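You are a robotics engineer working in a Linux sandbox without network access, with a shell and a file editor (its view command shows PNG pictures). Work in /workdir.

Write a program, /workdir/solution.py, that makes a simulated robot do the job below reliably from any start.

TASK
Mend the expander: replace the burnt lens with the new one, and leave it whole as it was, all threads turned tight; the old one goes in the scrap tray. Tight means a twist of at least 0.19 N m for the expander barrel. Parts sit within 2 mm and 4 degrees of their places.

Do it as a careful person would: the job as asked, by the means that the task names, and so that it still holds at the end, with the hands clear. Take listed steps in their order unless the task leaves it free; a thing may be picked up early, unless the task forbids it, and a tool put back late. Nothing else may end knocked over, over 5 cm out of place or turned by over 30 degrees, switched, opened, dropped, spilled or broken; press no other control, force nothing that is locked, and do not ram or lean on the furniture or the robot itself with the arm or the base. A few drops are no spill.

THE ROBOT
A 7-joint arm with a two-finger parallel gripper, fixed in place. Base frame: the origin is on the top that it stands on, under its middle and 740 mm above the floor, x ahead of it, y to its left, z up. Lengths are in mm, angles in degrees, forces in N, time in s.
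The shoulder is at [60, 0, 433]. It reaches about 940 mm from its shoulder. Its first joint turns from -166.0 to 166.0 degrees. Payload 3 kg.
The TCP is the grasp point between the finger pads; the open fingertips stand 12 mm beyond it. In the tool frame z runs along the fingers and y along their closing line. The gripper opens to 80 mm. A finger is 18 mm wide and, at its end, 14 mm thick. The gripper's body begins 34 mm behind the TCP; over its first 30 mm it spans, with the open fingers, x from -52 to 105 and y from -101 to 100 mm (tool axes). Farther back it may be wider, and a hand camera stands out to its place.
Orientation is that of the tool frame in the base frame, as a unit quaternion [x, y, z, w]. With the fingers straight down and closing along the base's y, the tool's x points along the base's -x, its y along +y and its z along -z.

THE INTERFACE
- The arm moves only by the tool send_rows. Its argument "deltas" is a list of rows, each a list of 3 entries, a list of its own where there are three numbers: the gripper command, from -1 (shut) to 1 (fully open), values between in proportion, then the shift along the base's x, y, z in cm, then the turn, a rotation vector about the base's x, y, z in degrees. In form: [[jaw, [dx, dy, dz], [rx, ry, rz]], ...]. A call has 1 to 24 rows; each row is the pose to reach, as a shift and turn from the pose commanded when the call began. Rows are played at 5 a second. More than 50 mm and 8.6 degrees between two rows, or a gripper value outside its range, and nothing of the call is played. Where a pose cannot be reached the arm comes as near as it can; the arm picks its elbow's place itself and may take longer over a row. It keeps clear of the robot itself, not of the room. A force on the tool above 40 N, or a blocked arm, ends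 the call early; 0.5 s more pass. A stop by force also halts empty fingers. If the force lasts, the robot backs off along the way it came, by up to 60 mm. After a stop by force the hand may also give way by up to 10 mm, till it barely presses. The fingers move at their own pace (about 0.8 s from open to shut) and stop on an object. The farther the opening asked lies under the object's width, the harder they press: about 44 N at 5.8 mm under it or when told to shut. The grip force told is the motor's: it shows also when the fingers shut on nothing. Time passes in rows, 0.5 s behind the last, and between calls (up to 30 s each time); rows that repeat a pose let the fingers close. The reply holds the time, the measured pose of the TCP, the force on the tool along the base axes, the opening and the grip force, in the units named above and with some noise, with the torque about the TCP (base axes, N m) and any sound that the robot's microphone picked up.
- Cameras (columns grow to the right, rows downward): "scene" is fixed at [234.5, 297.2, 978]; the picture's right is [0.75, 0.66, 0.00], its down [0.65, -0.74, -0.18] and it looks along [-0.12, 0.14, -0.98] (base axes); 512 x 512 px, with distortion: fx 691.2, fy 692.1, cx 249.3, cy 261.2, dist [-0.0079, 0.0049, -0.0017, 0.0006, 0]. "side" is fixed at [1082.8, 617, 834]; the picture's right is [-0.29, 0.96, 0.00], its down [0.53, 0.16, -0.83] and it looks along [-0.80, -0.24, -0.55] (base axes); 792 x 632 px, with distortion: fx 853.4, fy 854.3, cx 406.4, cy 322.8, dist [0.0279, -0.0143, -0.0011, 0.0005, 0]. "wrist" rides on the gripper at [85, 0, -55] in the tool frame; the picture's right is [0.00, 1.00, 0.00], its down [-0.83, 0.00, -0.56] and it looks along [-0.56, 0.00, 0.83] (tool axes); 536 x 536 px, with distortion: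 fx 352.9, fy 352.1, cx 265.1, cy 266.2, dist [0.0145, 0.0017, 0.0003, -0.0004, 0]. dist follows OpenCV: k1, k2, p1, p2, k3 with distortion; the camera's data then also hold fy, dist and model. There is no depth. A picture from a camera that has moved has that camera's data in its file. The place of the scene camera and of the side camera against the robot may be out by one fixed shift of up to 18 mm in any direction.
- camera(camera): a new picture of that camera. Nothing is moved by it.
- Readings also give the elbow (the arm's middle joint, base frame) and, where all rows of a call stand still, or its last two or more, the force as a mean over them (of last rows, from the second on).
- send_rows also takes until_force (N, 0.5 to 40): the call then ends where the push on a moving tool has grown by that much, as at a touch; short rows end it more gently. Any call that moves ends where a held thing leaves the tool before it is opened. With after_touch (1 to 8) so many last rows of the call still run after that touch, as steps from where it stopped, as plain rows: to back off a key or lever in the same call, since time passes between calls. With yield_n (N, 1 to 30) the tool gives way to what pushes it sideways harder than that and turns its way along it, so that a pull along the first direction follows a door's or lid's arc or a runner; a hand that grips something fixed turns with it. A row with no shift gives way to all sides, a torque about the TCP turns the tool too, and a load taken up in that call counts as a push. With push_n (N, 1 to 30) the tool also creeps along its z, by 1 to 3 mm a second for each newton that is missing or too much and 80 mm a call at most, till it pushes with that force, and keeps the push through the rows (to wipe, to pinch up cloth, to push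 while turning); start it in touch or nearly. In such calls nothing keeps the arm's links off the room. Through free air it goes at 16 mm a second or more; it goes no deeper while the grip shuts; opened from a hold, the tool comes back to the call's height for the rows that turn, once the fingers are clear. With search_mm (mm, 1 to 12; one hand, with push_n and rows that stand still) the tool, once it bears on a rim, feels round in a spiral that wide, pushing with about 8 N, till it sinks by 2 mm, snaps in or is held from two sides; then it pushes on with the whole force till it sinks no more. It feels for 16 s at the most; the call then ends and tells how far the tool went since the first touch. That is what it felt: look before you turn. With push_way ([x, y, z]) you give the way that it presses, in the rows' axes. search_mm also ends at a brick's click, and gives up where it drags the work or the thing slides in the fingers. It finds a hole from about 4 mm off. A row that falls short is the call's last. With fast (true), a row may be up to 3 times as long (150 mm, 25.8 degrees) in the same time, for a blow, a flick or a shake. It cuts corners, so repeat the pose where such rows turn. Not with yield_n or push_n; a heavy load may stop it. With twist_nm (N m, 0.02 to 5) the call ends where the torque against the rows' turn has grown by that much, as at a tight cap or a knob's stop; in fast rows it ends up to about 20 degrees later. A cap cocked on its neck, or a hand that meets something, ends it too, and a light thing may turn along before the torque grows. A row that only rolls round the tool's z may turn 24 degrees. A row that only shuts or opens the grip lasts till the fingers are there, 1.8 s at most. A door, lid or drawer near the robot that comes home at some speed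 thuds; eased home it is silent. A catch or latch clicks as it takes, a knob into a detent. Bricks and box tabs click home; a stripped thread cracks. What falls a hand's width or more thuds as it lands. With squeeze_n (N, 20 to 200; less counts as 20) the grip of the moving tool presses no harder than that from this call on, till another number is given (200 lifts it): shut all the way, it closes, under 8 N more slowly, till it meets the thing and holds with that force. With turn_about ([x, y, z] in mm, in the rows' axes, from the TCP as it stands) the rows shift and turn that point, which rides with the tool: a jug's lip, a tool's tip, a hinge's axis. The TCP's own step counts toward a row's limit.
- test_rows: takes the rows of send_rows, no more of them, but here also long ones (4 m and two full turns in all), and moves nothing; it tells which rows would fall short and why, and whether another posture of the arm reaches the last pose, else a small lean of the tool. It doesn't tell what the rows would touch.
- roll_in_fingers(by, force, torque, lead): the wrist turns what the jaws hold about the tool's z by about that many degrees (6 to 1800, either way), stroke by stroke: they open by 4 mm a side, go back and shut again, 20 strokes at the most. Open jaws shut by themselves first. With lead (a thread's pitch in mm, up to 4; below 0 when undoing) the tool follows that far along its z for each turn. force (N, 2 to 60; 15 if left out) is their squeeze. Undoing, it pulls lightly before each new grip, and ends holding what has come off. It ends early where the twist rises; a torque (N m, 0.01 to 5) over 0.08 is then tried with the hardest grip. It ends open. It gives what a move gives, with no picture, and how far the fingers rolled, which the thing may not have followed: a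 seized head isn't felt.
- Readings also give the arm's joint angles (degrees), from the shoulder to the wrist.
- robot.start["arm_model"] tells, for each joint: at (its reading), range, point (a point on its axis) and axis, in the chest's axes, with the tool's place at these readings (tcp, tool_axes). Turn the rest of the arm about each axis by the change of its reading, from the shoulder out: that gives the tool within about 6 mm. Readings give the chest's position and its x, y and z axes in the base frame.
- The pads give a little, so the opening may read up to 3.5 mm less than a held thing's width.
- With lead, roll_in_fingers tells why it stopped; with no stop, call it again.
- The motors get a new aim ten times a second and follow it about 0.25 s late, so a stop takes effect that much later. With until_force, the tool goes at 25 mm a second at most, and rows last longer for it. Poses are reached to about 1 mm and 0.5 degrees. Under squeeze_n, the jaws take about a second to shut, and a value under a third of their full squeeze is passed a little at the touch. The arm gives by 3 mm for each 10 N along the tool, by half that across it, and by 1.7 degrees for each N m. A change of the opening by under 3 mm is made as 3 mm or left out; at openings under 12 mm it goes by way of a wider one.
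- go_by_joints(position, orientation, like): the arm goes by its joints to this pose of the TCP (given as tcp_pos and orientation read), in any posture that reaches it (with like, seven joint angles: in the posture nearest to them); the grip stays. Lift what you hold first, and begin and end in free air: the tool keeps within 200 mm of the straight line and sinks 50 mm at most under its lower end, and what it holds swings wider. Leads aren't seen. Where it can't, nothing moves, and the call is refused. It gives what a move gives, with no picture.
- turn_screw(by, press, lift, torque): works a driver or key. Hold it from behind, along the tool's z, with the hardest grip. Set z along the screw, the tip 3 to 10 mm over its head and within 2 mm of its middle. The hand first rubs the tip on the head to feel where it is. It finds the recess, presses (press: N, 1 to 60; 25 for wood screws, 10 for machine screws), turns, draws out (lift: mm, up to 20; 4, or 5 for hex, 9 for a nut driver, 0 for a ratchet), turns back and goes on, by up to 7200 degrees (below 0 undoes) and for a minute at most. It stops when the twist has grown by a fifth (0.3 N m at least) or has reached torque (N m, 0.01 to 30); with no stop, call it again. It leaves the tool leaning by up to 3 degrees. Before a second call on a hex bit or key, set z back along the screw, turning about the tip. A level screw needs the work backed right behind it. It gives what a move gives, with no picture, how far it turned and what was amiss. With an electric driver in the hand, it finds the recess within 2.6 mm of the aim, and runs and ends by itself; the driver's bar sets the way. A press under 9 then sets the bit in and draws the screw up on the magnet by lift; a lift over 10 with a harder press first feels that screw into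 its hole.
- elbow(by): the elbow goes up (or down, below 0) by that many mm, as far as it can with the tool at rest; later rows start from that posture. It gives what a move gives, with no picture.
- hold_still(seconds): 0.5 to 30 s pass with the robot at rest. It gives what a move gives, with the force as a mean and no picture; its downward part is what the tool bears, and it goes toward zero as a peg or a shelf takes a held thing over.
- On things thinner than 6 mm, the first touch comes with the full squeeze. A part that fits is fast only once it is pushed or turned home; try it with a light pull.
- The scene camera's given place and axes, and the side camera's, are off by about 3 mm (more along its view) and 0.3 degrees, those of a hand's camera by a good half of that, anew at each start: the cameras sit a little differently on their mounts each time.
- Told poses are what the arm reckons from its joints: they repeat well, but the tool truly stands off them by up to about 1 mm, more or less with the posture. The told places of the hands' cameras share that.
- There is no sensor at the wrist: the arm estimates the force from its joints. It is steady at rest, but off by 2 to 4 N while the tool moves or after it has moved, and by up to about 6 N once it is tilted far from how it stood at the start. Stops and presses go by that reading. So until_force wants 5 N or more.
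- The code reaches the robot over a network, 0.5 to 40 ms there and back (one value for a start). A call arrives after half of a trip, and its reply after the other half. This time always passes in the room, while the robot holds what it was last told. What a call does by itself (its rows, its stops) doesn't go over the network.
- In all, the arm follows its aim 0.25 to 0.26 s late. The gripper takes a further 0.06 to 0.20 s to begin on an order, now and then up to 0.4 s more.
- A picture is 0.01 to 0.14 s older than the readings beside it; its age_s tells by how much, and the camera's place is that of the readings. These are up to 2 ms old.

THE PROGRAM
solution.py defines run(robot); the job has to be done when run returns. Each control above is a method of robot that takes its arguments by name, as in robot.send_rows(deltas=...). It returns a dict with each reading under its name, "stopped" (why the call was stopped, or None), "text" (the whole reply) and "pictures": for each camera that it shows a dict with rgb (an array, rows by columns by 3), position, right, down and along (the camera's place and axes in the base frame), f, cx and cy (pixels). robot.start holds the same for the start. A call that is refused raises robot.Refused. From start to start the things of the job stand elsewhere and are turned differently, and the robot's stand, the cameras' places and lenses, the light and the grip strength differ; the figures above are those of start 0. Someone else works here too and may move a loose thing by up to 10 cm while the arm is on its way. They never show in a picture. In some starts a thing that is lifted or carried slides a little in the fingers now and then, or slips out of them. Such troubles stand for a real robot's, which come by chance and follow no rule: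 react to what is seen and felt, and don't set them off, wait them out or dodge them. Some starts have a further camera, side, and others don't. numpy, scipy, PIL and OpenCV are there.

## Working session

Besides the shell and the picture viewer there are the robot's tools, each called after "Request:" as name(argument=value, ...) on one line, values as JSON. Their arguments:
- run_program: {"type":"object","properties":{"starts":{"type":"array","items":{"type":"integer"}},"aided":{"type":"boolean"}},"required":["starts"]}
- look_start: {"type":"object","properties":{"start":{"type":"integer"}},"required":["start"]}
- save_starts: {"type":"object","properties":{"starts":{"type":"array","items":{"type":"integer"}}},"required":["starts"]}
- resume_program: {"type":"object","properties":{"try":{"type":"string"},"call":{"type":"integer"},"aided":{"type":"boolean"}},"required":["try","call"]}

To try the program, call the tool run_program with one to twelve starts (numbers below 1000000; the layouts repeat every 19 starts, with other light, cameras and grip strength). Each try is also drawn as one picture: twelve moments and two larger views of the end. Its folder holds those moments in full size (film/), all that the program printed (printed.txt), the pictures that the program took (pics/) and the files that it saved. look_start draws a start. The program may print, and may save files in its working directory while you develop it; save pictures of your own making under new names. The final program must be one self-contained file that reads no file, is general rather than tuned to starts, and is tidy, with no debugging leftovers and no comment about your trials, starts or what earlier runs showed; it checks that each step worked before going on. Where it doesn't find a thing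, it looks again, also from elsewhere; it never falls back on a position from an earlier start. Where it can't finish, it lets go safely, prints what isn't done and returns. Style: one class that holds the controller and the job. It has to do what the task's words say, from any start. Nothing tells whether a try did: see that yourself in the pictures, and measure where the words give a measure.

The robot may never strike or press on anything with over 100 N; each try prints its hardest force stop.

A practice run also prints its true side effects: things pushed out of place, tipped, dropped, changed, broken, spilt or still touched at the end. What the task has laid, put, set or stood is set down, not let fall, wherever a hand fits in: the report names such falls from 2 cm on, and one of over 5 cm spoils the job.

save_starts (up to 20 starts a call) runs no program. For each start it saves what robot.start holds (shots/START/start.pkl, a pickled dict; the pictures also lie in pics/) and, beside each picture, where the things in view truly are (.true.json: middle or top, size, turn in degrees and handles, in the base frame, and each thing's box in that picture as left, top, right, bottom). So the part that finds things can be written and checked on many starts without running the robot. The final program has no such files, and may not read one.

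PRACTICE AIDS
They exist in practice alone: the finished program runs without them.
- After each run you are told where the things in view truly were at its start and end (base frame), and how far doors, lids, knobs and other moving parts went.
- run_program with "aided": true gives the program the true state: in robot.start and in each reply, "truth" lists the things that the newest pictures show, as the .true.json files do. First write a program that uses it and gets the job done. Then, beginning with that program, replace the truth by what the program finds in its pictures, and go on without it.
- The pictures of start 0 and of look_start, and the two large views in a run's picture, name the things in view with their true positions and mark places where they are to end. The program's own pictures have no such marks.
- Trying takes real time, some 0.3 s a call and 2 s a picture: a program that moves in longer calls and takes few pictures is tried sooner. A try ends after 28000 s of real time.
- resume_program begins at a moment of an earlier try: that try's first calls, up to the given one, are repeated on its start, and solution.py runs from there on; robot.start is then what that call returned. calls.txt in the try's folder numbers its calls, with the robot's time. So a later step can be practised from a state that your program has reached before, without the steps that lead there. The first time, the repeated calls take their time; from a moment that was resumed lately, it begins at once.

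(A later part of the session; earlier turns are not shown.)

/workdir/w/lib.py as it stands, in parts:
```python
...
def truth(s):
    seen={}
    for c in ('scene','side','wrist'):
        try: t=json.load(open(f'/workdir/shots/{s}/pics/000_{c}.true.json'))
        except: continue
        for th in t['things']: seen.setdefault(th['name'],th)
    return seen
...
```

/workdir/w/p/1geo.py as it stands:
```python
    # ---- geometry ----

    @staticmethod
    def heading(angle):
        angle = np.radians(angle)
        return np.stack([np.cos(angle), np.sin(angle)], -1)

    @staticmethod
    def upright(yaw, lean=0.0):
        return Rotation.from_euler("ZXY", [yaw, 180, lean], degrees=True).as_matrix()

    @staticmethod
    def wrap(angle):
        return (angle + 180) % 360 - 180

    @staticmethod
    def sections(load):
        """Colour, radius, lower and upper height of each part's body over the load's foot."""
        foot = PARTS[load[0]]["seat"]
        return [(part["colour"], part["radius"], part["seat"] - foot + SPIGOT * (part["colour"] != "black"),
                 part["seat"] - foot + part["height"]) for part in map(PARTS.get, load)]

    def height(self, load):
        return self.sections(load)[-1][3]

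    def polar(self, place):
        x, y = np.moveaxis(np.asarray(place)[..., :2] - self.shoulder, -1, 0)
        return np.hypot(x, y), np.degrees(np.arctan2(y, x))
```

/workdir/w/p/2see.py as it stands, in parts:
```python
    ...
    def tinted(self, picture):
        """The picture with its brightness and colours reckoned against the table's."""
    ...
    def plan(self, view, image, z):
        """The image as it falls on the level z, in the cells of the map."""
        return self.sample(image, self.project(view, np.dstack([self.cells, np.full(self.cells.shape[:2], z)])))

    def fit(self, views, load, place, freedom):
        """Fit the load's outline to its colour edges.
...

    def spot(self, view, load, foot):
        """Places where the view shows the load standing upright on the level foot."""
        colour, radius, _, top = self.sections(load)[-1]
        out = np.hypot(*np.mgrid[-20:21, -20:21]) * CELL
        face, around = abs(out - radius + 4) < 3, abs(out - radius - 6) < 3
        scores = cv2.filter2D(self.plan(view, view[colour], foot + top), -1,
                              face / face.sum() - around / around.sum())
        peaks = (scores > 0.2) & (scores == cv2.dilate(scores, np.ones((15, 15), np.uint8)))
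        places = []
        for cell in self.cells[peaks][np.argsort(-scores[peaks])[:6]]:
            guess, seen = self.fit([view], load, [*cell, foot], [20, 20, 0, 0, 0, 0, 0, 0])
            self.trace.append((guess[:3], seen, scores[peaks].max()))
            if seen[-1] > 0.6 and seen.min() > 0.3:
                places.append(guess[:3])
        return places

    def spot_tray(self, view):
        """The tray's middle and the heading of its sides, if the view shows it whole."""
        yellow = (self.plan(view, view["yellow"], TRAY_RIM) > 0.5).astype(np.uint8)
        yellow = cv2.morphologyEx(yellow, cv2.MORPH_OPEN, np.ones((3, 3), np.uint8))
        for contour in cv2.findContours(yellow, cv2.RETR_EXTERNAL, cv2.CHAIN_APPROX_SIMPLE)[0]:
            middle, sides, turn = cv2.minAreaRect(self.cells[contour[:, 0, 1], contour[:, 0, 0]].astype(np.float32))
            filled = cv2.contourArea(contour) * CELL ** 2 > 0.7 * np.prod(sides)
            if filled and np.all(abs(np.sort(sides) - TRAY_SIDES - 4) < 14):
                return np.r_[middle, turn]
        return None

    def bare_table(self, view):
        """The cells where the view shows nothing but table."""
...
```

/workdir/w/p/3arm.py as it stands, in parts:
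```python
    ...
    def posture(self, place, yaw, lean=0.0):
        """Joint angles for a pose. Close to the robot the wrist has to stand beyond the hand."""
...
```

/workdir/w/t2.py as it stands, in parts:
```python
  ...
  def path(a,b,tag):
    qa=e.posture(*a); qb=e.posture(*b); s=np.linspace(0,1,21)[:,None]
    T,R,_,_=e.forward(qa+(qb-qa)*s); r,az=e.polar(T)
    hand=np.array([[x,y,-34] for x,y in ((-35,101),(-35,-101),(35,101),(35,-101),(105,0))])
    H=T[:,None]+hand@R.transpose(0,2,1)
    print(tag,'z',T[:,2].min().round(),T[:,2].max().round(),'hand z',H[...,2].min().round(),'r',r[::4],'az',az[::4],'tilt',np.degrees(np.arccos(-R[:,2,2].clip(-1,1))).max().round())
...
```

View /workdir/w/a.png

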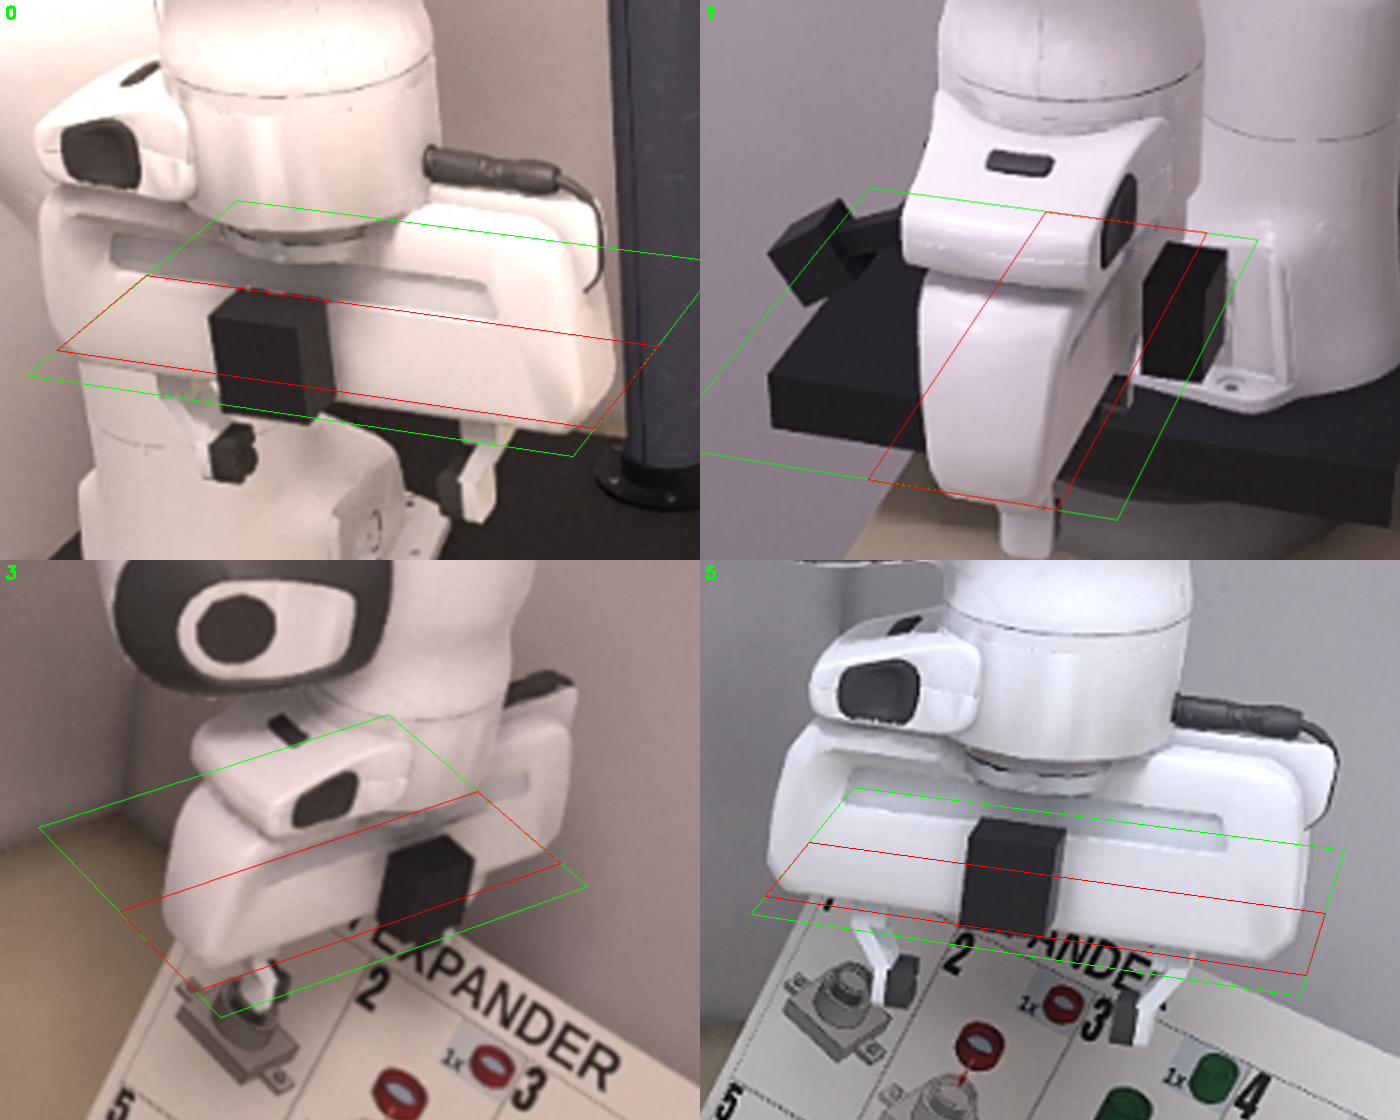

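```bash
cd /workdir; cat > w/p/0head.py <<'E'
"""Replace the burnt lens of the beam expander and screw its barrel tight again.

Lengths are in mm and angles in degrees. A load is a tuple of parts that stand on one another,
lowest first; its place is the middle of its foot. The hand's yaw is the heading of its camera side.
"""
import cv2
import numpy as np
from scipy.spatial.transform import Rotation

# seat: height of the foot in the expander; grip: height of the TCP over the foot
PARTS = {
    "burnt lens": dict(colour="red", radius=21, height=18, seat=37, grip=18.7),
    "new lens": dict(colour="red", radius=21, height=18, seat=37, grip=18.7),
    "spacer": dict(colour="green", radius=21, height=29, seat=50, grip=26),
    "output lens": dict(colour="blue", radius=21, height=18, seat=74, grip=18.7),
    "pressure ring": dict(colour="gold", radius=21, height=15, seat=87, grip=18.7),
    "barrel": dict(colour="black", radius=27, height=77.5, seat=30, grip=57.5),
}
BURNT, NEW, BARREL = ("burnt lens",), ("new lens",), ("barrel",)
PILE = ("spacer", "output lens", "pressure ring")
SPIGOT, THREAD = 5, 4
TRAY_SIDES, TRAY_RIM, TRAY_FLOOR = (100, 110), 25, 4
# hue, and the saturations at which the likeness begins and is full, with the table as white
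COLOURS = {"red": (-10, 0.1, 0.5), "green": (148, 0.1, 0.35), "blue": (-130, 0.4, 0.75),
           "gold": (41, 0.15, 0.5), "yellow": (52, 0.15, 0.4)}
# blocks (x, y, turn, half length, half width, rounding, top): the robot's mounting plate and its column
ROBOT_BLOCKS = [(-20, 40, 0, 170, 170, 0, 100), (60, 0, 0, 0, 0, 95, 500)]
# rough joint angles for a hand straight ahead with yaw 0, within CLOSE_REACH of the shoulder and beyond
CLOSE_POSTURE, FAR_POSTURE = (10, 25, -20, 155, -148, 0, -40), (0, 10, 0, 150, 0, 20, -180)
CLOSE_REACH = 330
TRAVEL_HEIGHT, LOOK_HEIGHT, SURVEY_HEIGHT = 135, 30, 400
CELL, MAP_REACH = 2.0, 700
UP = np.array([0.0, 0.0, 1.0])


class ExpanderRepair:
    def __init__(self, robot):
        self.robot, self.now = robot, robot.start
        self.jaw = robot.start["width"] / 40 - 1
        model, chest = robot.start["arm_model"], np.array(robot.start["chest axes"], float)
        self.zero, self.limits = np.array(model["at"]), np.array(model["range"])
        self.pivots = model["point"] @ chest + robot.start["chest position"]
        self.axes = model["axis"] @ chest
        self.axes /= np.linalg.norm(self.axes, axis=1, keepdims=True)
        self.tcp_zero, self.tool_zero = model["tcp"] @ chest + robot.start["chest position"], self.tool
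        self.shoulder = self.pivots[0, :2]
        self.cells = self.shoulder + np.dstack(np.meshgrid(*[np.arange(-MAP_REACH, MAP_REACH, CELL)] * 2))
        self.table_colour = None
        self.mount = np.zeros(3)    # how far the wrist camera sits off its told place
        self.table_room = None      # for each cell, the distance to the border of the bare table
        self.axis = None            # the expander's
        self.tray = None            # x, y, turn
        self.places = {}            # of the loads that stand about loose
        self.stacked = []           # the loads in the expander, lowest first
        self.held = None
        self.hang = np.zeros(3)     # the held load's foot from the TCP: along the yaw, to its left, up
        self.yaws = {}              # the yaw at which each load was last taken or put

E
python3 - <<'E'
s=open('/workdir/w/p/2see.py').read()
a=s.index('    def spot(self'); b=s.index('    def spot_tray')
s=s[:a]+'''    def spot(self, views, load, foot):
        """Places where the views show the load upright on the level foot, the surest first."""
        colour, radius, _, top = self.sections(load)[-1]
        out = np.hypot(*np.mgrid[-20:21, -20:21]) * CELL
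        face, around = abs(out - radius + 4) < 3, abs(out - radius - 6) < 3
        places, shares = [], []
        for view in views:
            scores = cv2.filter2D(self.plan(view, view[colour], foot + top), -1,
                                  face / face.sum() - around / around.sum())
            peaks = (scores > 0.2) & (scores == cv2.dilate(scores, np.ones((15, 15), np.uint8)))
            for cell in self.cells[peaks][np.argsort(-scores[peaks])[:6]]:
                guess, seen = self.fit([view], load, [*cell, foot], [20, 20, 0, 0, 0, 0, 0, 0])
                if seen[-1] > 0.5 and seen.min() > 0.3:
                    places.append(guess[:3])
                    shares.append(seen[-1])
        votes = np.array([sum(share for other, share in zip(places, shares) if self.apart(place, other) < 12)
                          for place in places])
        return [places[k] for k in np.argsort(-votes) if len(views) == 1 or votes[k] > 1]

'''+s[b:]
s=s.replace('''    def spot_tray(self, view):
        """The tray's middle and the heading of its sides, if the view shows it whole."""
        yellow = (self.plan(view, view["yellow"], TRAY_RIM) > 0.5).astype(np.uint8)
''','''    def spot_tray(self, view):
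        """The tray's middle and the heading of its sides, if the view shows it whole."""
        yellow = (self.plan(view, view["yellow"], TRAY_RIM) > 0.5).astype(np.uint8)
''')
open('/workdir/w/p/2see.py','w').write(s)
s=open('/workdir/w/p/1geo.py').read()
s=s.replace('''    @staticmethod
    def sections''','''    @staticmethod
    def apart(place, other):
        return np.linalg.norm(np.asarray(place)[..., :2] - np.asarray(other)[..., :2], axis=-1)

    @staticmethod
    def turned(points, angle):
        """Points turned about the vertical."""
        return points @ Rotation.from_euler("z", angle, degrees=True).as_matrix().T

    @staticmethod
    def sections''')
open('/workdir/w/p/1geo.py','w').write(s)
E
cat > w/p/4room.py <<'E'
    # ---- room for the hand ----

    def blocks(self, load, place):
        """What may be in the way when the hand has the load at that place."""
        blocks = ROBOT_BLOCKS + [(*stand[:2], 0, 0, 0, PARTS[other[0]]["radius"], stand[2] + self.height(other))
                                 for other, stand in self.places.items() if other != load]
        if self.apart(place, self.axis) > 20:
            top = max([42] + [self.seat(other)[2] + self.height(other) for other in self.stacked])
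            blocks += [(*self.axis, 0, 0, 0, 62, 14), (*self.axis, 0, 0, 0, 27, top)]
        if self.apart(place, self.tray) > 45:
            blocks.append((*self.tray, 54, 54, 0, TRAY_RIM))
        return blocks

    @staticmethod
    def clearance(points, blocks):
        """How far each point is beside or above the nearest block."""
        least = np.full(points.shape[:-1], np.inf)
        for x, y, turn, length, width, rounding, top in blocks:
            local = (points[..., 0] - x + 1j * (points[..., 1] - y)) * np.exp(-1j * np.radians(turn))
            out = np.array([abs(local.real) - length, abs(local.imag) - width])
            beside = np.hypot(*np.maximum(out, 0)) + np.minimum(out.max(0), 0) - rounding
            least = np.minimum(least, np.maximum(beside, points[..., 2] - top))
        return least

    def on_table(self, points):
        """How far the points lie inside the bare table, seen from above."""
        cells = np.clip((points[..., :2] - self.cells[0, 0]) / CELL, 0, len(self.cells) - 1).astype(int)
        return self.table_room[cells[..., 1], cells[..., 0]]

    def opening(self, load):
        return 2 * PARTS[load[0]]["radius"] + (12 if load == BARREL else 16)

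    def room(self, load, place, yaws, aside=0.0):
        """For each yaw, the hand's clearance from the known things and from the table's unknown ones.

        aside moves the TCP off the load's axis towards the camera. A yaw that joint 7 lacks has no room.
        """
        half = self.opening(load) / 2
        fingers = [(x, side * (half + out), up) for x in (-9, 9) for side in (-1, 1)
                   for out, up in ((0, -12), (16, -12), (28, 9))]
        body = [(x, y, 34) for x in (-28, 0, 28) for y in np.linspace(-101, 101, 17)]
        fittings = [(x, y, 34) for x in (-52, 60, 82, 105) for y in (-20, 0, 20)]
        tcp = place + UP * PARTS[load[0]]["grip"]
        points = np.array([tcp + self.turned(np.array(fingers + body + fittings) + [aside, 0, 0], yaw) for yaw in yaws])
        known = self.clearance(points, self.blocks(load, place)).min(1)
        roll = self.posture(tcp, 0)[6] - yaws - self.limits[6].mean()
        known[abs(self.wrap(roll)) > np.ptp(self.limits[6]) / 2 - 20] = -100
        return known, self.on_table(points).min(1)

    def stance(self, load, place, aside=0.0):
        """The best yaw for the hand with the load at that place, and its clearance there."""
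        usual = self.polar(place)[1] - (0 if self.polar(place)[0] < CLOSE_REACH else 60)
        turns = np.arange(-180, 180, 3.0)
        yaws = self.yaws.get(load, usual) + turns
        known, unknown = self.room(load, place, yaws, aside)
        scores = np.minimum(known, 15) - 30 * (known < 2) + 0.3 * np.clip(unknown, -40, 15) - 0.02 * abs(turns)
        return yaws[scores.argmax()], known[scores.argmax()]

    def stroke(self):
        """The widest span of yaws through which the hand can turn the barrel."""
        yaws = self.polar(self.axis)[1] + np.arange(-90, 91, 3.0)
        known, unknown = self.room(BARREL, self.seat(BARREL), yaws)
        runs = np.split(yaws, np.flatnonzero((known < 4) | (unknown < -25)))
        longest = max(runs, key=len)[1:]
        if len(longest) < 8:
            raise RuntimeError("the hand has no room to turn the barrel")
        return longest[0], longest[-1]

    def parking(self, load):
        """A bare spot near the expander that leaves the hand room there and at everything else."""
        spots = self.cells[::5, ::5].reshape(-1, 2)
        spots = np.c_[spots, np.zeros(len(spots))]
        reach, close = self.polar(spots)[0], self.polar(self.axis)[0] < CLOSE_REACH
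        inward = (CLOSE_REACH - 8 - reach) * (1 if close else -1)
        others = [self.apart(spots, stand) for other, stand in self.places.items() if other != load]
        shortfalls = [150 - self.apart(spots, self.axis), 165 - self.apart(spots, self.tray), 230 - reach,
                      70 - self.on_table(spots), 70 - self.clearance(spots, ROBOT_BLOCKS), -inward,
                      *[150 - distance for distance in others]]
        costs = np.square(np.maximum(shortfalls, 0)).sum(0) + self.apart(spots, self.axis)
        costs[(self.on_table(spots) < 40) | (self.clearance(spots, self.blocks(load, self.shoulder)) < 40)] = np.inf
        for k in np.argsort(costs)[:100]:
            if np.isfinite(costs[k]) and self.stance(load, spots[k])[1] > 8:
                return spots[k]
        raise RuntimeError("there is no free spot on the table")

E
cat > w/p/5move.py <<'E'
    # ---- moving ----

    @property
    def tcp(self):
        return np.array(self.now["tcp_pos"], float)

    @property
    def tool(self):
        return Rotation.from_quat(self.now["orientation"]).as_matrix()

    @property
    def yaw(self):
        return np.degrees(np.arctan2(self.tool[0, 1], -self.tool[1, 1]))

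    def send(self, shift=(0, 0, 0), turn=(0, 0, 0), count=1, **options):
        """Shift and turn the hand in so many even rows. Returns why it was stopped, if it was."""
        count = int(np.clip(np.ceil(count), 1, 24))
        rows = [[self.jaw, (np.multiply(shift, share) / 10).tolist(), np.multiply(turn, share).tolist()]
                for share in np.arange(1, count + 1) / count]
        self.now = self.robot.send_rows(deltas=rows, **options)
        return self.now["stopped"]

    def move(self, place, yaw, step=25.0, **options):
        """Go straight to a near pose with the fingers down."""
        shift = place - self.tcp
        turn = Rotation.from_matrix(self.upright(yaw) @ self.tool.T).as_rotvec(degrees=True)
        return self.send(shift, turn, max(np.linalg.norm(shift) / step, np.linalg.norm(turn) / 8), **options)

    def roll(self, angle, step=20.0, **options):
        return self.send(turn=-angle * self.tool[:, 2], count=abs(angle) / step, **options)

    def set_jaws(self, width, **options):
        self.jaw = width / 40 - 1
        self.send(count=2, **options)

    def rise(self, height):
        if self.tcp[2] < height - 2:
            self.send(UP * (height - self.tcp[2]), count=(height - self.tcp[2]) / 20)

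    def travel(self, place, yaw, lean=0.0):
        """Go by the joints, through free air."""
        self.now = self.robot.go_by_joints(
            position=place.tolist(), orientation=Rotation.from_matrix(self.upright(yaw, lean)).as_quat().tolist(),
            like=self.posture(place, yaw, lean).tolist())

    def hover(self, load, place, yaw):
        """Lift the hand over everything on the table and take it above the place."""
        height = max(TRAVEL_HEIGHT, place[2] + self.height(load) + LOOK_HEIGHT)
        if self.held:
            height = max(TRAVEL_HEIGHT, 112 - self.hang[2])
        self.rise(height)
        if self.tcp[2] > 2 * TRAVEL_HEIGHT:
            self.overlook(self.polar(place)[1])
        self.travel(np.r_[place[:2], height], yaw)

    def overlook(self, bearing):
        """Take the hand high up, with its camera looking down on the table at that bearing."""
        self.travel(np.r_[self.shoulder + 380 * self.heading(bearing), SURVEY_HEIGHT], bearing + 180, lean=20)

    def touch(self, place, yaw):
        """Come down gently to a little under the place. Returns how far above it the hand was stopped."""
        if self.tcp[2] < place[2] + 9 or not self.move(place + 8 * UP, yaw, step=5, until_force=8):
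            self.move(place - 3 * UP, yaw, step=1.2, until_force=6)
        return self.tcp[2] - place[2]

E
cat > w/p/6find.py <<'E'
    # ---- finding things ----

    def look(self):
        """Take a picture from the wrist and note where it shows the loose things now."""
        view = self.tinted(self.robot.camera(camera="wrist")["pictures"]["wrist"])
        tray = self.spot_tray(view)
        if tray is not None:
            self.tray = tray
        self.seen = set()
        for load, known in self.places.items():
            if load != self.held:
                found = [place for place in self.spot([view], load, known[2])
                         if self.apart(place, known) < 125 and self.unclaimed(load, place)]
                if found:
                    self.places[load] = min(found, key=lambda place: self.apart(place, known))
                    self.seen.add(load)
        return view

    def unclaimed(self, load, place):
        """Whether something seen at that place can be the load rather than another known thing."""
        others = [self.axis, self.tcp] if self.held else [self.axis]
        others += [stand for other, stand in self.places.items() if other != load]
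        return all(self.apart(place, other) > 35 for other in others) and self.apart(place, self.tray) > 50

    def survey(self):
        """Find the expander, the new lens, the tray and the bare table from high up."""
        scene = self.robot.start["pictures"]["scene"]
        aim = np.array(scene["position"]) - np.array(scene["along"]) * scene["position"][2] / scene["along"][2]
        middle, pictures = self.polar(aim)[1], []
        self.rise(SURVEY_HEIGHT)
        for turns in ((-22, 0, 22), (45, -45), (-70, 70), (11, -11)):
            for turn in turns:
                self.overlook(np.clip(middle + turn, -150, 150))
                pictures.append(self.robot.camera(camera="wrist")["pictures"]["wrist"])
            self.table_colour = np.median([picture["rgb"][40:330, 140:400] for picture in pictures[:3]],
                                          (0, 1, 2)).astype(np.float32)
            views = [self.tinted(picture) for picture in pictures]
            barrels, lenses = self.spot(views, BARREL, PARTS["barrel"]["seat"]), self.spot(views, NEW, 0)
            trays = [tray for tray in map(self.spot_tray, views) if tray is not None]
            if barrels and lenses and trays:
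                break
        else:
            raise RuntimeError("the expander, the new lens and the tray were not all found")
        self.axis, self.places[NEW], self.tray = barrels[0][:2], lenses[0], trays[-1]
        self.stacked = [BURNT, PILE, BARREL]
        self.map_table(views)

    def map_table(self, views):
        """Chart the table; the things that are tracked by name count as bare table."""
        bare = np.any([self.bare_table(view) for view in views], 0)
        bare |= (self.apart(self.cells, self.axis) < 95) | (self.apart(self.cells, self.places[NEW]) < 45)
        floor = np.dstack([self.cells, np.zeros(bare.shape)])
        bare |= self.clearance(floor, [(*self.tray, 55, 55, 15, 100)]) < 0
        labels = cv2.connectedComponents(bare.astype(np.uint8))[1]
        bare = labels == labels.flat[self.apart(self.cells, self.axis).argmin()]
        bare |= self.clearance(floor, ROBOT_BLOCKS) < 20
        inside, outside = (cv2.distanceTransform(part.astype(np.uint8), cv2.DIST_L2, 5) for part in (bare, ~bare))
        self.table_room = (inside - outside) * CELL

    def seat(self, load):
        return np.r_[self.axis, PARTS[load[0]]["seat"]]

    def inspect(self, load, place, yaw):
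        """Look at the load from just above it. Returns where it stands, if it is there."""
        self.move(place + UP * (self.height(load) + LOOK_HEIGHT), yaw, until_force=10)
        found = [other for other in self.spot([self.look()], load, place[2]) if self.apart(other, place) < 15]
        return found[0] if found else None

    def calibrate(self):
        """Find the expander's axis and the camera's mount from views all round the bare stack."""
        (low, high), seat = self.stroke(), self.seat(PILE)
        middle, views = (low + high) / 2, []
        self.hover(PILE, seat, middle)
        for yaw, height in ((middle, 75), (low, LOOK_HEIGHT), (high, LOOK_HEIGHT), (middle, LOOK_HEIGHT)):
            self.move(seat + UP * (self.height(PILE) + height), yaw)
            views.append(self.look())
        guess, seen = self.fit(views, PILE, seat, [10, 10, 0, 0, 0, 3, 3, 3])
        self.log("calibrated", guess, seen, "was", self.axis)
        if seen.min() < 0.5:
            raise RuntimeError("the stack in the expander is not as it should be")
        self.axis, self.mount = guess[:2], self.mount + guess[5:]

E
cat > w/p/7job.py <<'E'
    # ---- handling ----

    def gripping(self, load):
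        return -4 < self.now["width"] - 2 * PARTS[load[0]]["radius"] < 1.5

    def let_go(self, load):
        self.set_jaws(self.opening(load))
        self.held = None

    def aside(self, load):
        """How far off its axis a load must be gripped for the hand to have room at the expander."""
        return next((aside for aside in (0, 2, 4) if self.stance(load, self.seat(load), aside)[1] > 3), 5)

    def measure_hold(self, load):
        """Where the camera shows the held load's foot from the TCP, and its tilt."""
        guess, seen = self.fit([self.look()], load, self.tcp + self.turned(self.hang, self.yaw),
                               [3, 3, 5, 3, 3, 0, 0, 0])
        hang, tilt = self.turned(np.array([guess[:3] - self.tcp, [*guess[3:5], 0]]), -self.yaw)
        self.log("hold", load[0], hang, tilt[:2], seen, "reckoned", self.hang)
        return hang

    def approach(self, load):
        """Bring the open hand just above the load. Returns the load's place and the hand's yaw."""
        aside = self.aside(load)
        for _ in range(6):
            place = self.seat(load) if load in self.stacked else self.places[load]
            yaw = self.stance(load, place, aside)[0]
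            self.hover(load, place, yaw)
            if load not in self.stacked:
                self.look()
                if load not in self.seen:
                    raise RuntimeError("lost " + load[0])
                if self.apart(self.places[load], place) > 10:
                    continue
                place = self.places[load]
            found = self.inspect(load, place, yaw)
            self.log("inspect", load[0], place, found)
            if found is not None:
                return (place if load in self.stacked else found), yaw
        raise RuntimeError(f"the {load[0]} was not found")

    def pick(self, load):
        """Take hold of a load where it stands."""
        for _ in range(4):
            self.set_jaws(self.opening(load))
            place, yaw = self.approach(load)
            grip = place + UP * PARTS[load[0]]["grip"] + self.turned(np.array([self.aside(load), 0, 0]), yaw)
            if self.move(grip + 5 * UP, yaw, step=5, until_force=8) or self.move(grip, yaw, step=2, until_force=8):
                continue
            self.set_jaws(0, squeeze_n=35)
            if self.gripping(load):
                self.held, self.yaws[load] = load, yaw
                self.hang = self.turned(place - self.tcp, -yaw) * [1, 0, 1]
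                self.places.pop(load, None)
                self.stacked = [other for other in self.stacked if other != load]
                self.measure_hold(load)
                return
        raise RuntimeError(f"the {load[0]} could not be gripped")

    def carry(self, place):
        """Take the held load above a place. Returns the TCP's place and the yaw for putting it there."""
        load = self.held
        yaw = self.stance(load, place, -self.hang[0])[0]
        self.hover(load, place - self.turned(self.hang, yaw), yaw)
        if not self.gripping(load):
            self.look()
            raise RuntimeError("dropped")
        self.measure_hold(load)
        self.yaws[load] = yaw
        return place - self.turned(self.hang, yaw), yaw

    def park(self):
        """Set the held load down on the table."""
        load = self.held
        place = self.parking(load)
        gap = self.touch(*self.carry(place))
        self.log("parked", load[0], place, gap)
        self.let_go(load)
        self.places[load] = place

    def scrap(self):
        """Set the held lens down in the tray."""
        load = self.held
        for _ in range(4):
            tray = self.tray
            goal, yaw = self.carry(np.r_[tray[:2], TRAY_FLOOR])
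            if self.apart(tray, self.tray) < 6:
                break
        gap = self.touch(goal, yaw)
        self.log("scrapped", self.tray, gap)
        self.let_go(load)

    def insert(self):
        """Set the held load into the expander."""
        load = self.held
        goal, yaw = self.carry(self.seat(load))
        if load == BARREL:
            gap = self.touch(goal + UP * 70, yaw)
            self.log("barrel on ring", gap)
            goal = goal + UP * THREAD
        gap = self.touch(goal, yaw)
        self.log("inserted", load[0], gap, self.tcp - goal)
        if gap > 1.5:
            self.send(count=4, push_n=10, **({"search_mm": 3} if gap > 4.3 else {}))
            self.log("pressed", self.tcp - goal)
        self.measure_hold(load)
        self.let_go(load)
        self.stacked.append(load)
        if load != BARREL:
            self.log("check", self.inspect(load, self.seat(load), yaw), self.axis)

    def unscrew(self):
        """Undo the barrel stroke by stroke till it follows a light pull."""
        low, high = self.stroke()
        self.set_jaws(80)
        self.hover(BARREL, self.seat(BARREL), (low + high) / 2)
        guess, seen = self.fit([self.look()], BARREL, self.seat(BARREL), [5, 5, 0, 0, 0, 0, 0, 0])
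        self.log("barrel", guess[:3], seen, self.axis, low, high)
        self.axis = guess[:2]
        grip = self.seat(BARREL) + UP * PARTS["barrel"]["grip"]
        self.set_jaws(self.opening(BARREL))
        if self.move(grip, (low + high) / 2, step=5, until_force=8):
            raise RuntimeError("the hand met something over the barrel")
        turned = 0
        while turned < 360 * (THREAD + 3):
            self.roll(self.wrap(low - self.yaw) if not turned else low - high)
            self.move(np.r_[self.axis, grip[2] + min(turned / 360, THREAD)], low)
            self.set_jaws(0, squeeze_n=40)
            if not self.gripping(BARREL):
                raise RuntimeError("the barrel could not be gripped")
            self.centre()
            self.roll(high - low)
            self.centre()
            turned += high - low
            if turned > 360 * (THREAD - 1):
                start = self.tcp[2]
                self.send(3 * UP, count=2)
                self.log("pull", turned, self.tcp[2] - start)
                if self.tcp[2] - start > 2:
                    self.held, self.hang = BARREL, np.array([0, 0, PARTS["barrel"]["seat"] + THREAD - start])
                    self.stacked.remove(BARREL)
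                    self.measure_hold(BARREL)
                    return
                self.send(-3 * UP)
            self.set_jaws(self.opening(BARREL))
        raise RuntimeError("the barrel did not come off")

    def centre(self):
        """The jaws, shut on the barrel, pull the hand onto its axis along their closing line."""
        across = self.heading(self.yaw + 90)
        self.axis = self.axis + across * (across @ (self.tcp[:2] - self.axis))
        self.log("centre", self.axis)

    def tighten(self):
        low, high = self.stroke()
        grip = self.seat(BARREL) + UP * PARTS["barrel"]["grip"]
        turned = 0
        while turned < 360 * (THREAD + 3):
            self.roll(high - low - self.wrap(self.yaw - (low + high) / 2) - (high - low) / 2)
            self.move(grip + UP * max(THREAD - turned / 360, 0), high)
            self.set_jaws(0, squeeze_n=40)
            self.send(-1.5 * UP)
            stopped = self.roll(low - high, step=15, twist_nm=0.5)
            turned += high - low - (self.wrap(self.yaw - (low + high) / 2) + (high - low) / 2)
            self.log("stroke", turned, self.now["wrist_torque"], stopped)
            if stopped:
                start = self.yaw
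                stopped = self.roll(-20, step=1.5, twist_nm=0.5)
                self.log("final", self.wrap(self.yaw - start), self.now["wrist_torque"], stopped)
            self.let_go(BARREL)
            if stopped:
                return
        raise RuntimeError("the barrel did not get tight")

    def mend(self):
        self.survey()
        self.unscrew()
        self.park()
        self.calibrate()
        for load, put in ((PILE, self.park), (BURNT, self.scrap), (NEW, self.insert), (PILE, self.insert),
                          (BARREL, self.insert)):
            self.pick(load)
            put()
        self.tighten()
        self.rise(TRAVEL_HEIGHT + 30)


def run(robot):
    ExpanderRepair(robot).mend()
E
cat > w/dev.py <<'E'


# ---- dev ----
import pickle, time, traceback
np.set_printoptions(precision=2, suppress=True, linewidth=220)
class Proxy:
    def __init__(s, robot):
        s.r = robot; s.start = robot.start; s.Refused = robot.Refused; s.n = 0; s.pics = []; s.f = open('trace.txt', 'w'); s.truth = {}; s.path = []; s.last = robot.start
        for t in robot.start.get('truth', []) or []: s.truth[t['name']] = t
    def __getattr__(s, name):
        def call(**kw):
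            s.n += 1
            try: rep = getattr(s.r, name)(**kw)
            except s.Refused as e:
                print(s.n, name, 'REFUSED', e, file=s.f); print(s.n, name, 'REFUSED', e); raise
            opt = {k: v for k, v in kw.items() if k not in ('deltas', 'position', 'orientation', 'like')}
            if 'deltas' in kw: opt['rows'] = (len(kw['deltas']), round(kw['deltas'][-1][0], 2), np.round(np.array(kw['deltas'][-1][1]) * 10, 1).tolist(), np.round(kw['deltas'][-1][2], 1).tolist())
            if name == 'camera':
                s.pics.append((s.n, rep, s.last))
                ch = []
                for t in rep.get('truth', []) or []:
                    o = s.truth.get(t['name']); s.truth[t['name']] = t
                    if 'centre' in t and (o is None or o['centre'] != t['centre'] or o['tilt'] != t['tilt']): ch.append((t['name'], t['centre'], t['tilt']))
                print(s.n, 'camera', ch, file=s.f)
            elif 'tcp_pos' in rep:
                m = Rotation.from_quat(rep['orientation']).as_matrix()
                extra = [l for l in rep['text'].split('\n') if not l.startswith('stop') and l.split(':')[0] not in ('mean force', 'time_s', 'tcp_pos', 'orientation', 'contact_force', 'wrist_torque', 'width', 'finger_force', 'joint angles', 'elbow', "joints allow a turn about the tool's z of", 'taken', 'chest position', 'chest axes')]
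                line = f"{s.n} {name[:4]} {opt} t{rep['time_s']} p{rep['tcp_pos']} yaw {np.degrees(np.arctan2(m[0,1],-m[1,1])):.1f} tilt {np.degrees(np.arccos(min(1,-m[2,2]))):.1f} F{rep['contact_force']} T{rep['wrist_torque']} w{rep['width']} {rep['finger_force']} q{[int(v) for v in rep['joint angles']]} {rep['stopped'] or ''} {extra or ''}"
                print(line, file=s.f)
                if any('first touch' not in l for l in extra) or (rep['stopped'] and 'as was asked' not in rep['stopped']): print('  !', s.n, name, rep['tcp_pos'], rep['stopped'], extra)
                s.path.append((s.n, name, s.last['joint angles'], rep['joint angles'], rep['width'])); s.last = rep
            else: print(s.n, name, opt, rep['text'], file=s.f)
            s.f.flush()
            return rep
        return call
_run = run
def _log(self, *a):
    a = [round(float(v), 2) if isinstance(v, (float, np.floating)) else v for v in a]
    print('  #', *a, file=self.robot.f)
ExpanderRepair.log = _log
def run(robot):
    p = Proxy(robot)
    try: _run(p)
    except Exception: print(traceback.format_exc()[-600:]); print(traceback.format_exc(), file=p.f)
    finally:
        p.f.close(); pickle.dump(dict(pics=[(n, {k: v for k, v in r.items() if k != 'pictures'}, {c: {k: v for k, v in q.items() if k != 'rgb'} for c, q in r['pictures'].items()}, l) for n, r, l in p.pics], path=p.path, truth=p.truth), open('log.pkl', 'wb'))
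E
cat > w/build.sh <<'E'
cd /workdir; cat w/p/*.py > w/main.py; cat w/main.py w/dev.py > solution.py; python3 -m py_compile solution.py
E
sh w/build.sh; wc -l w/main.py; df -h /workdir | tail -1; du -sh runs
```

```text
667 w/main.py
/dev/vda        252G  1.9G   80G   3% /
396M	runs
```

Request:
run_program(starts=[2], aided=true)

```text
start 2: the program ran to its end; ended at 206 s after 126 calls; force stops 0; side effects: exp burnt is still touched; picture: runs/017_start2/film.png
truly, at the start (base frame, mm): new lens middle [262.0, -25.0, 9.0], turned 94.0 degrees; output lens middle [280.0, 47.0, 83.0], turned 0.0 degrees; pressure ring middle [280.0, 47.0, 95.0], turned 0.0 degrees; expander barrel middle [280.0, 47.0, 69.0], turned 0.0 degrees; exp scrap top [495.0, 92.0, 4.0], turned -2.0 degrees; scrap tray middle [495.0, 92.0, 13.0], turned -2.0 degrees; slotted post middle [635.0, 157.0, 55.0], turned -2.0 degrees; guard roof middle [670.0, 12.0, 16.0], turned 0.0 degrees; beam dump middle [725.0, 157.0, 18.0], turned 0.0 degrees
truly, at the end (base frame, mm): new lens middle [262.0, -25.0, 9.0], turned 94.0 degrees; spacer tube middle [220.0, 160.0, 15.0], turned -17.0 degrees; output lens middle [220.0, 160.0, 33.0], turned -15.0 degrees; pressure ring middle [220.0, 160.0, 45.0], turned -15.0 degrees; expander barrel middle [361.0, -130.0, 39.0], turned -56.0 degrees; burnt lens middle [281.0, 46.0, 125.0], turned 1.0 degrees; exp scrap top [495.0, 92.0, 4.0], turned -2.0 degrees; scrap tray middle [495.0, 92.0, 13.0], turned -2.0 degrees; expander leaflet middle [164.0, 334.0, 133.0], turned -11.0 degrees; slotted post middle [635.0, 157.0, 55.0], turned -2.0 degrees; guard roof middle [670.0, 12.0, 16.0], turned 0.0 degrees
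126 go_by_joints REFUSED it found no way there; nothing moved
).as_quat().tolist(),
        ^^^^^^^^^^^^^^^^^^^^^^^^^^^^^^^^^^^^^^^^^^^^^^^^^^^^^^^^^^^^^^^^^^^^^^^^^^^^^^^^^^^^^^^^^^^^^^^^^^^^^^
        like=self.posture(place, yaw, lean).tolist())
        ^^^^^^^^^^^^^^^^^^^^^^^^^^^^^^^^^^^^^^^^^^^^^
  File "solution.py", line 680, in call
    try: rep = getattr(s.r, name)(**kw)
               ~~~~~~~~~~~~~~~~~~^^^^^^
           ~~~~~~~~~~~~^^
Refused: it found no way there; nothing moved
```

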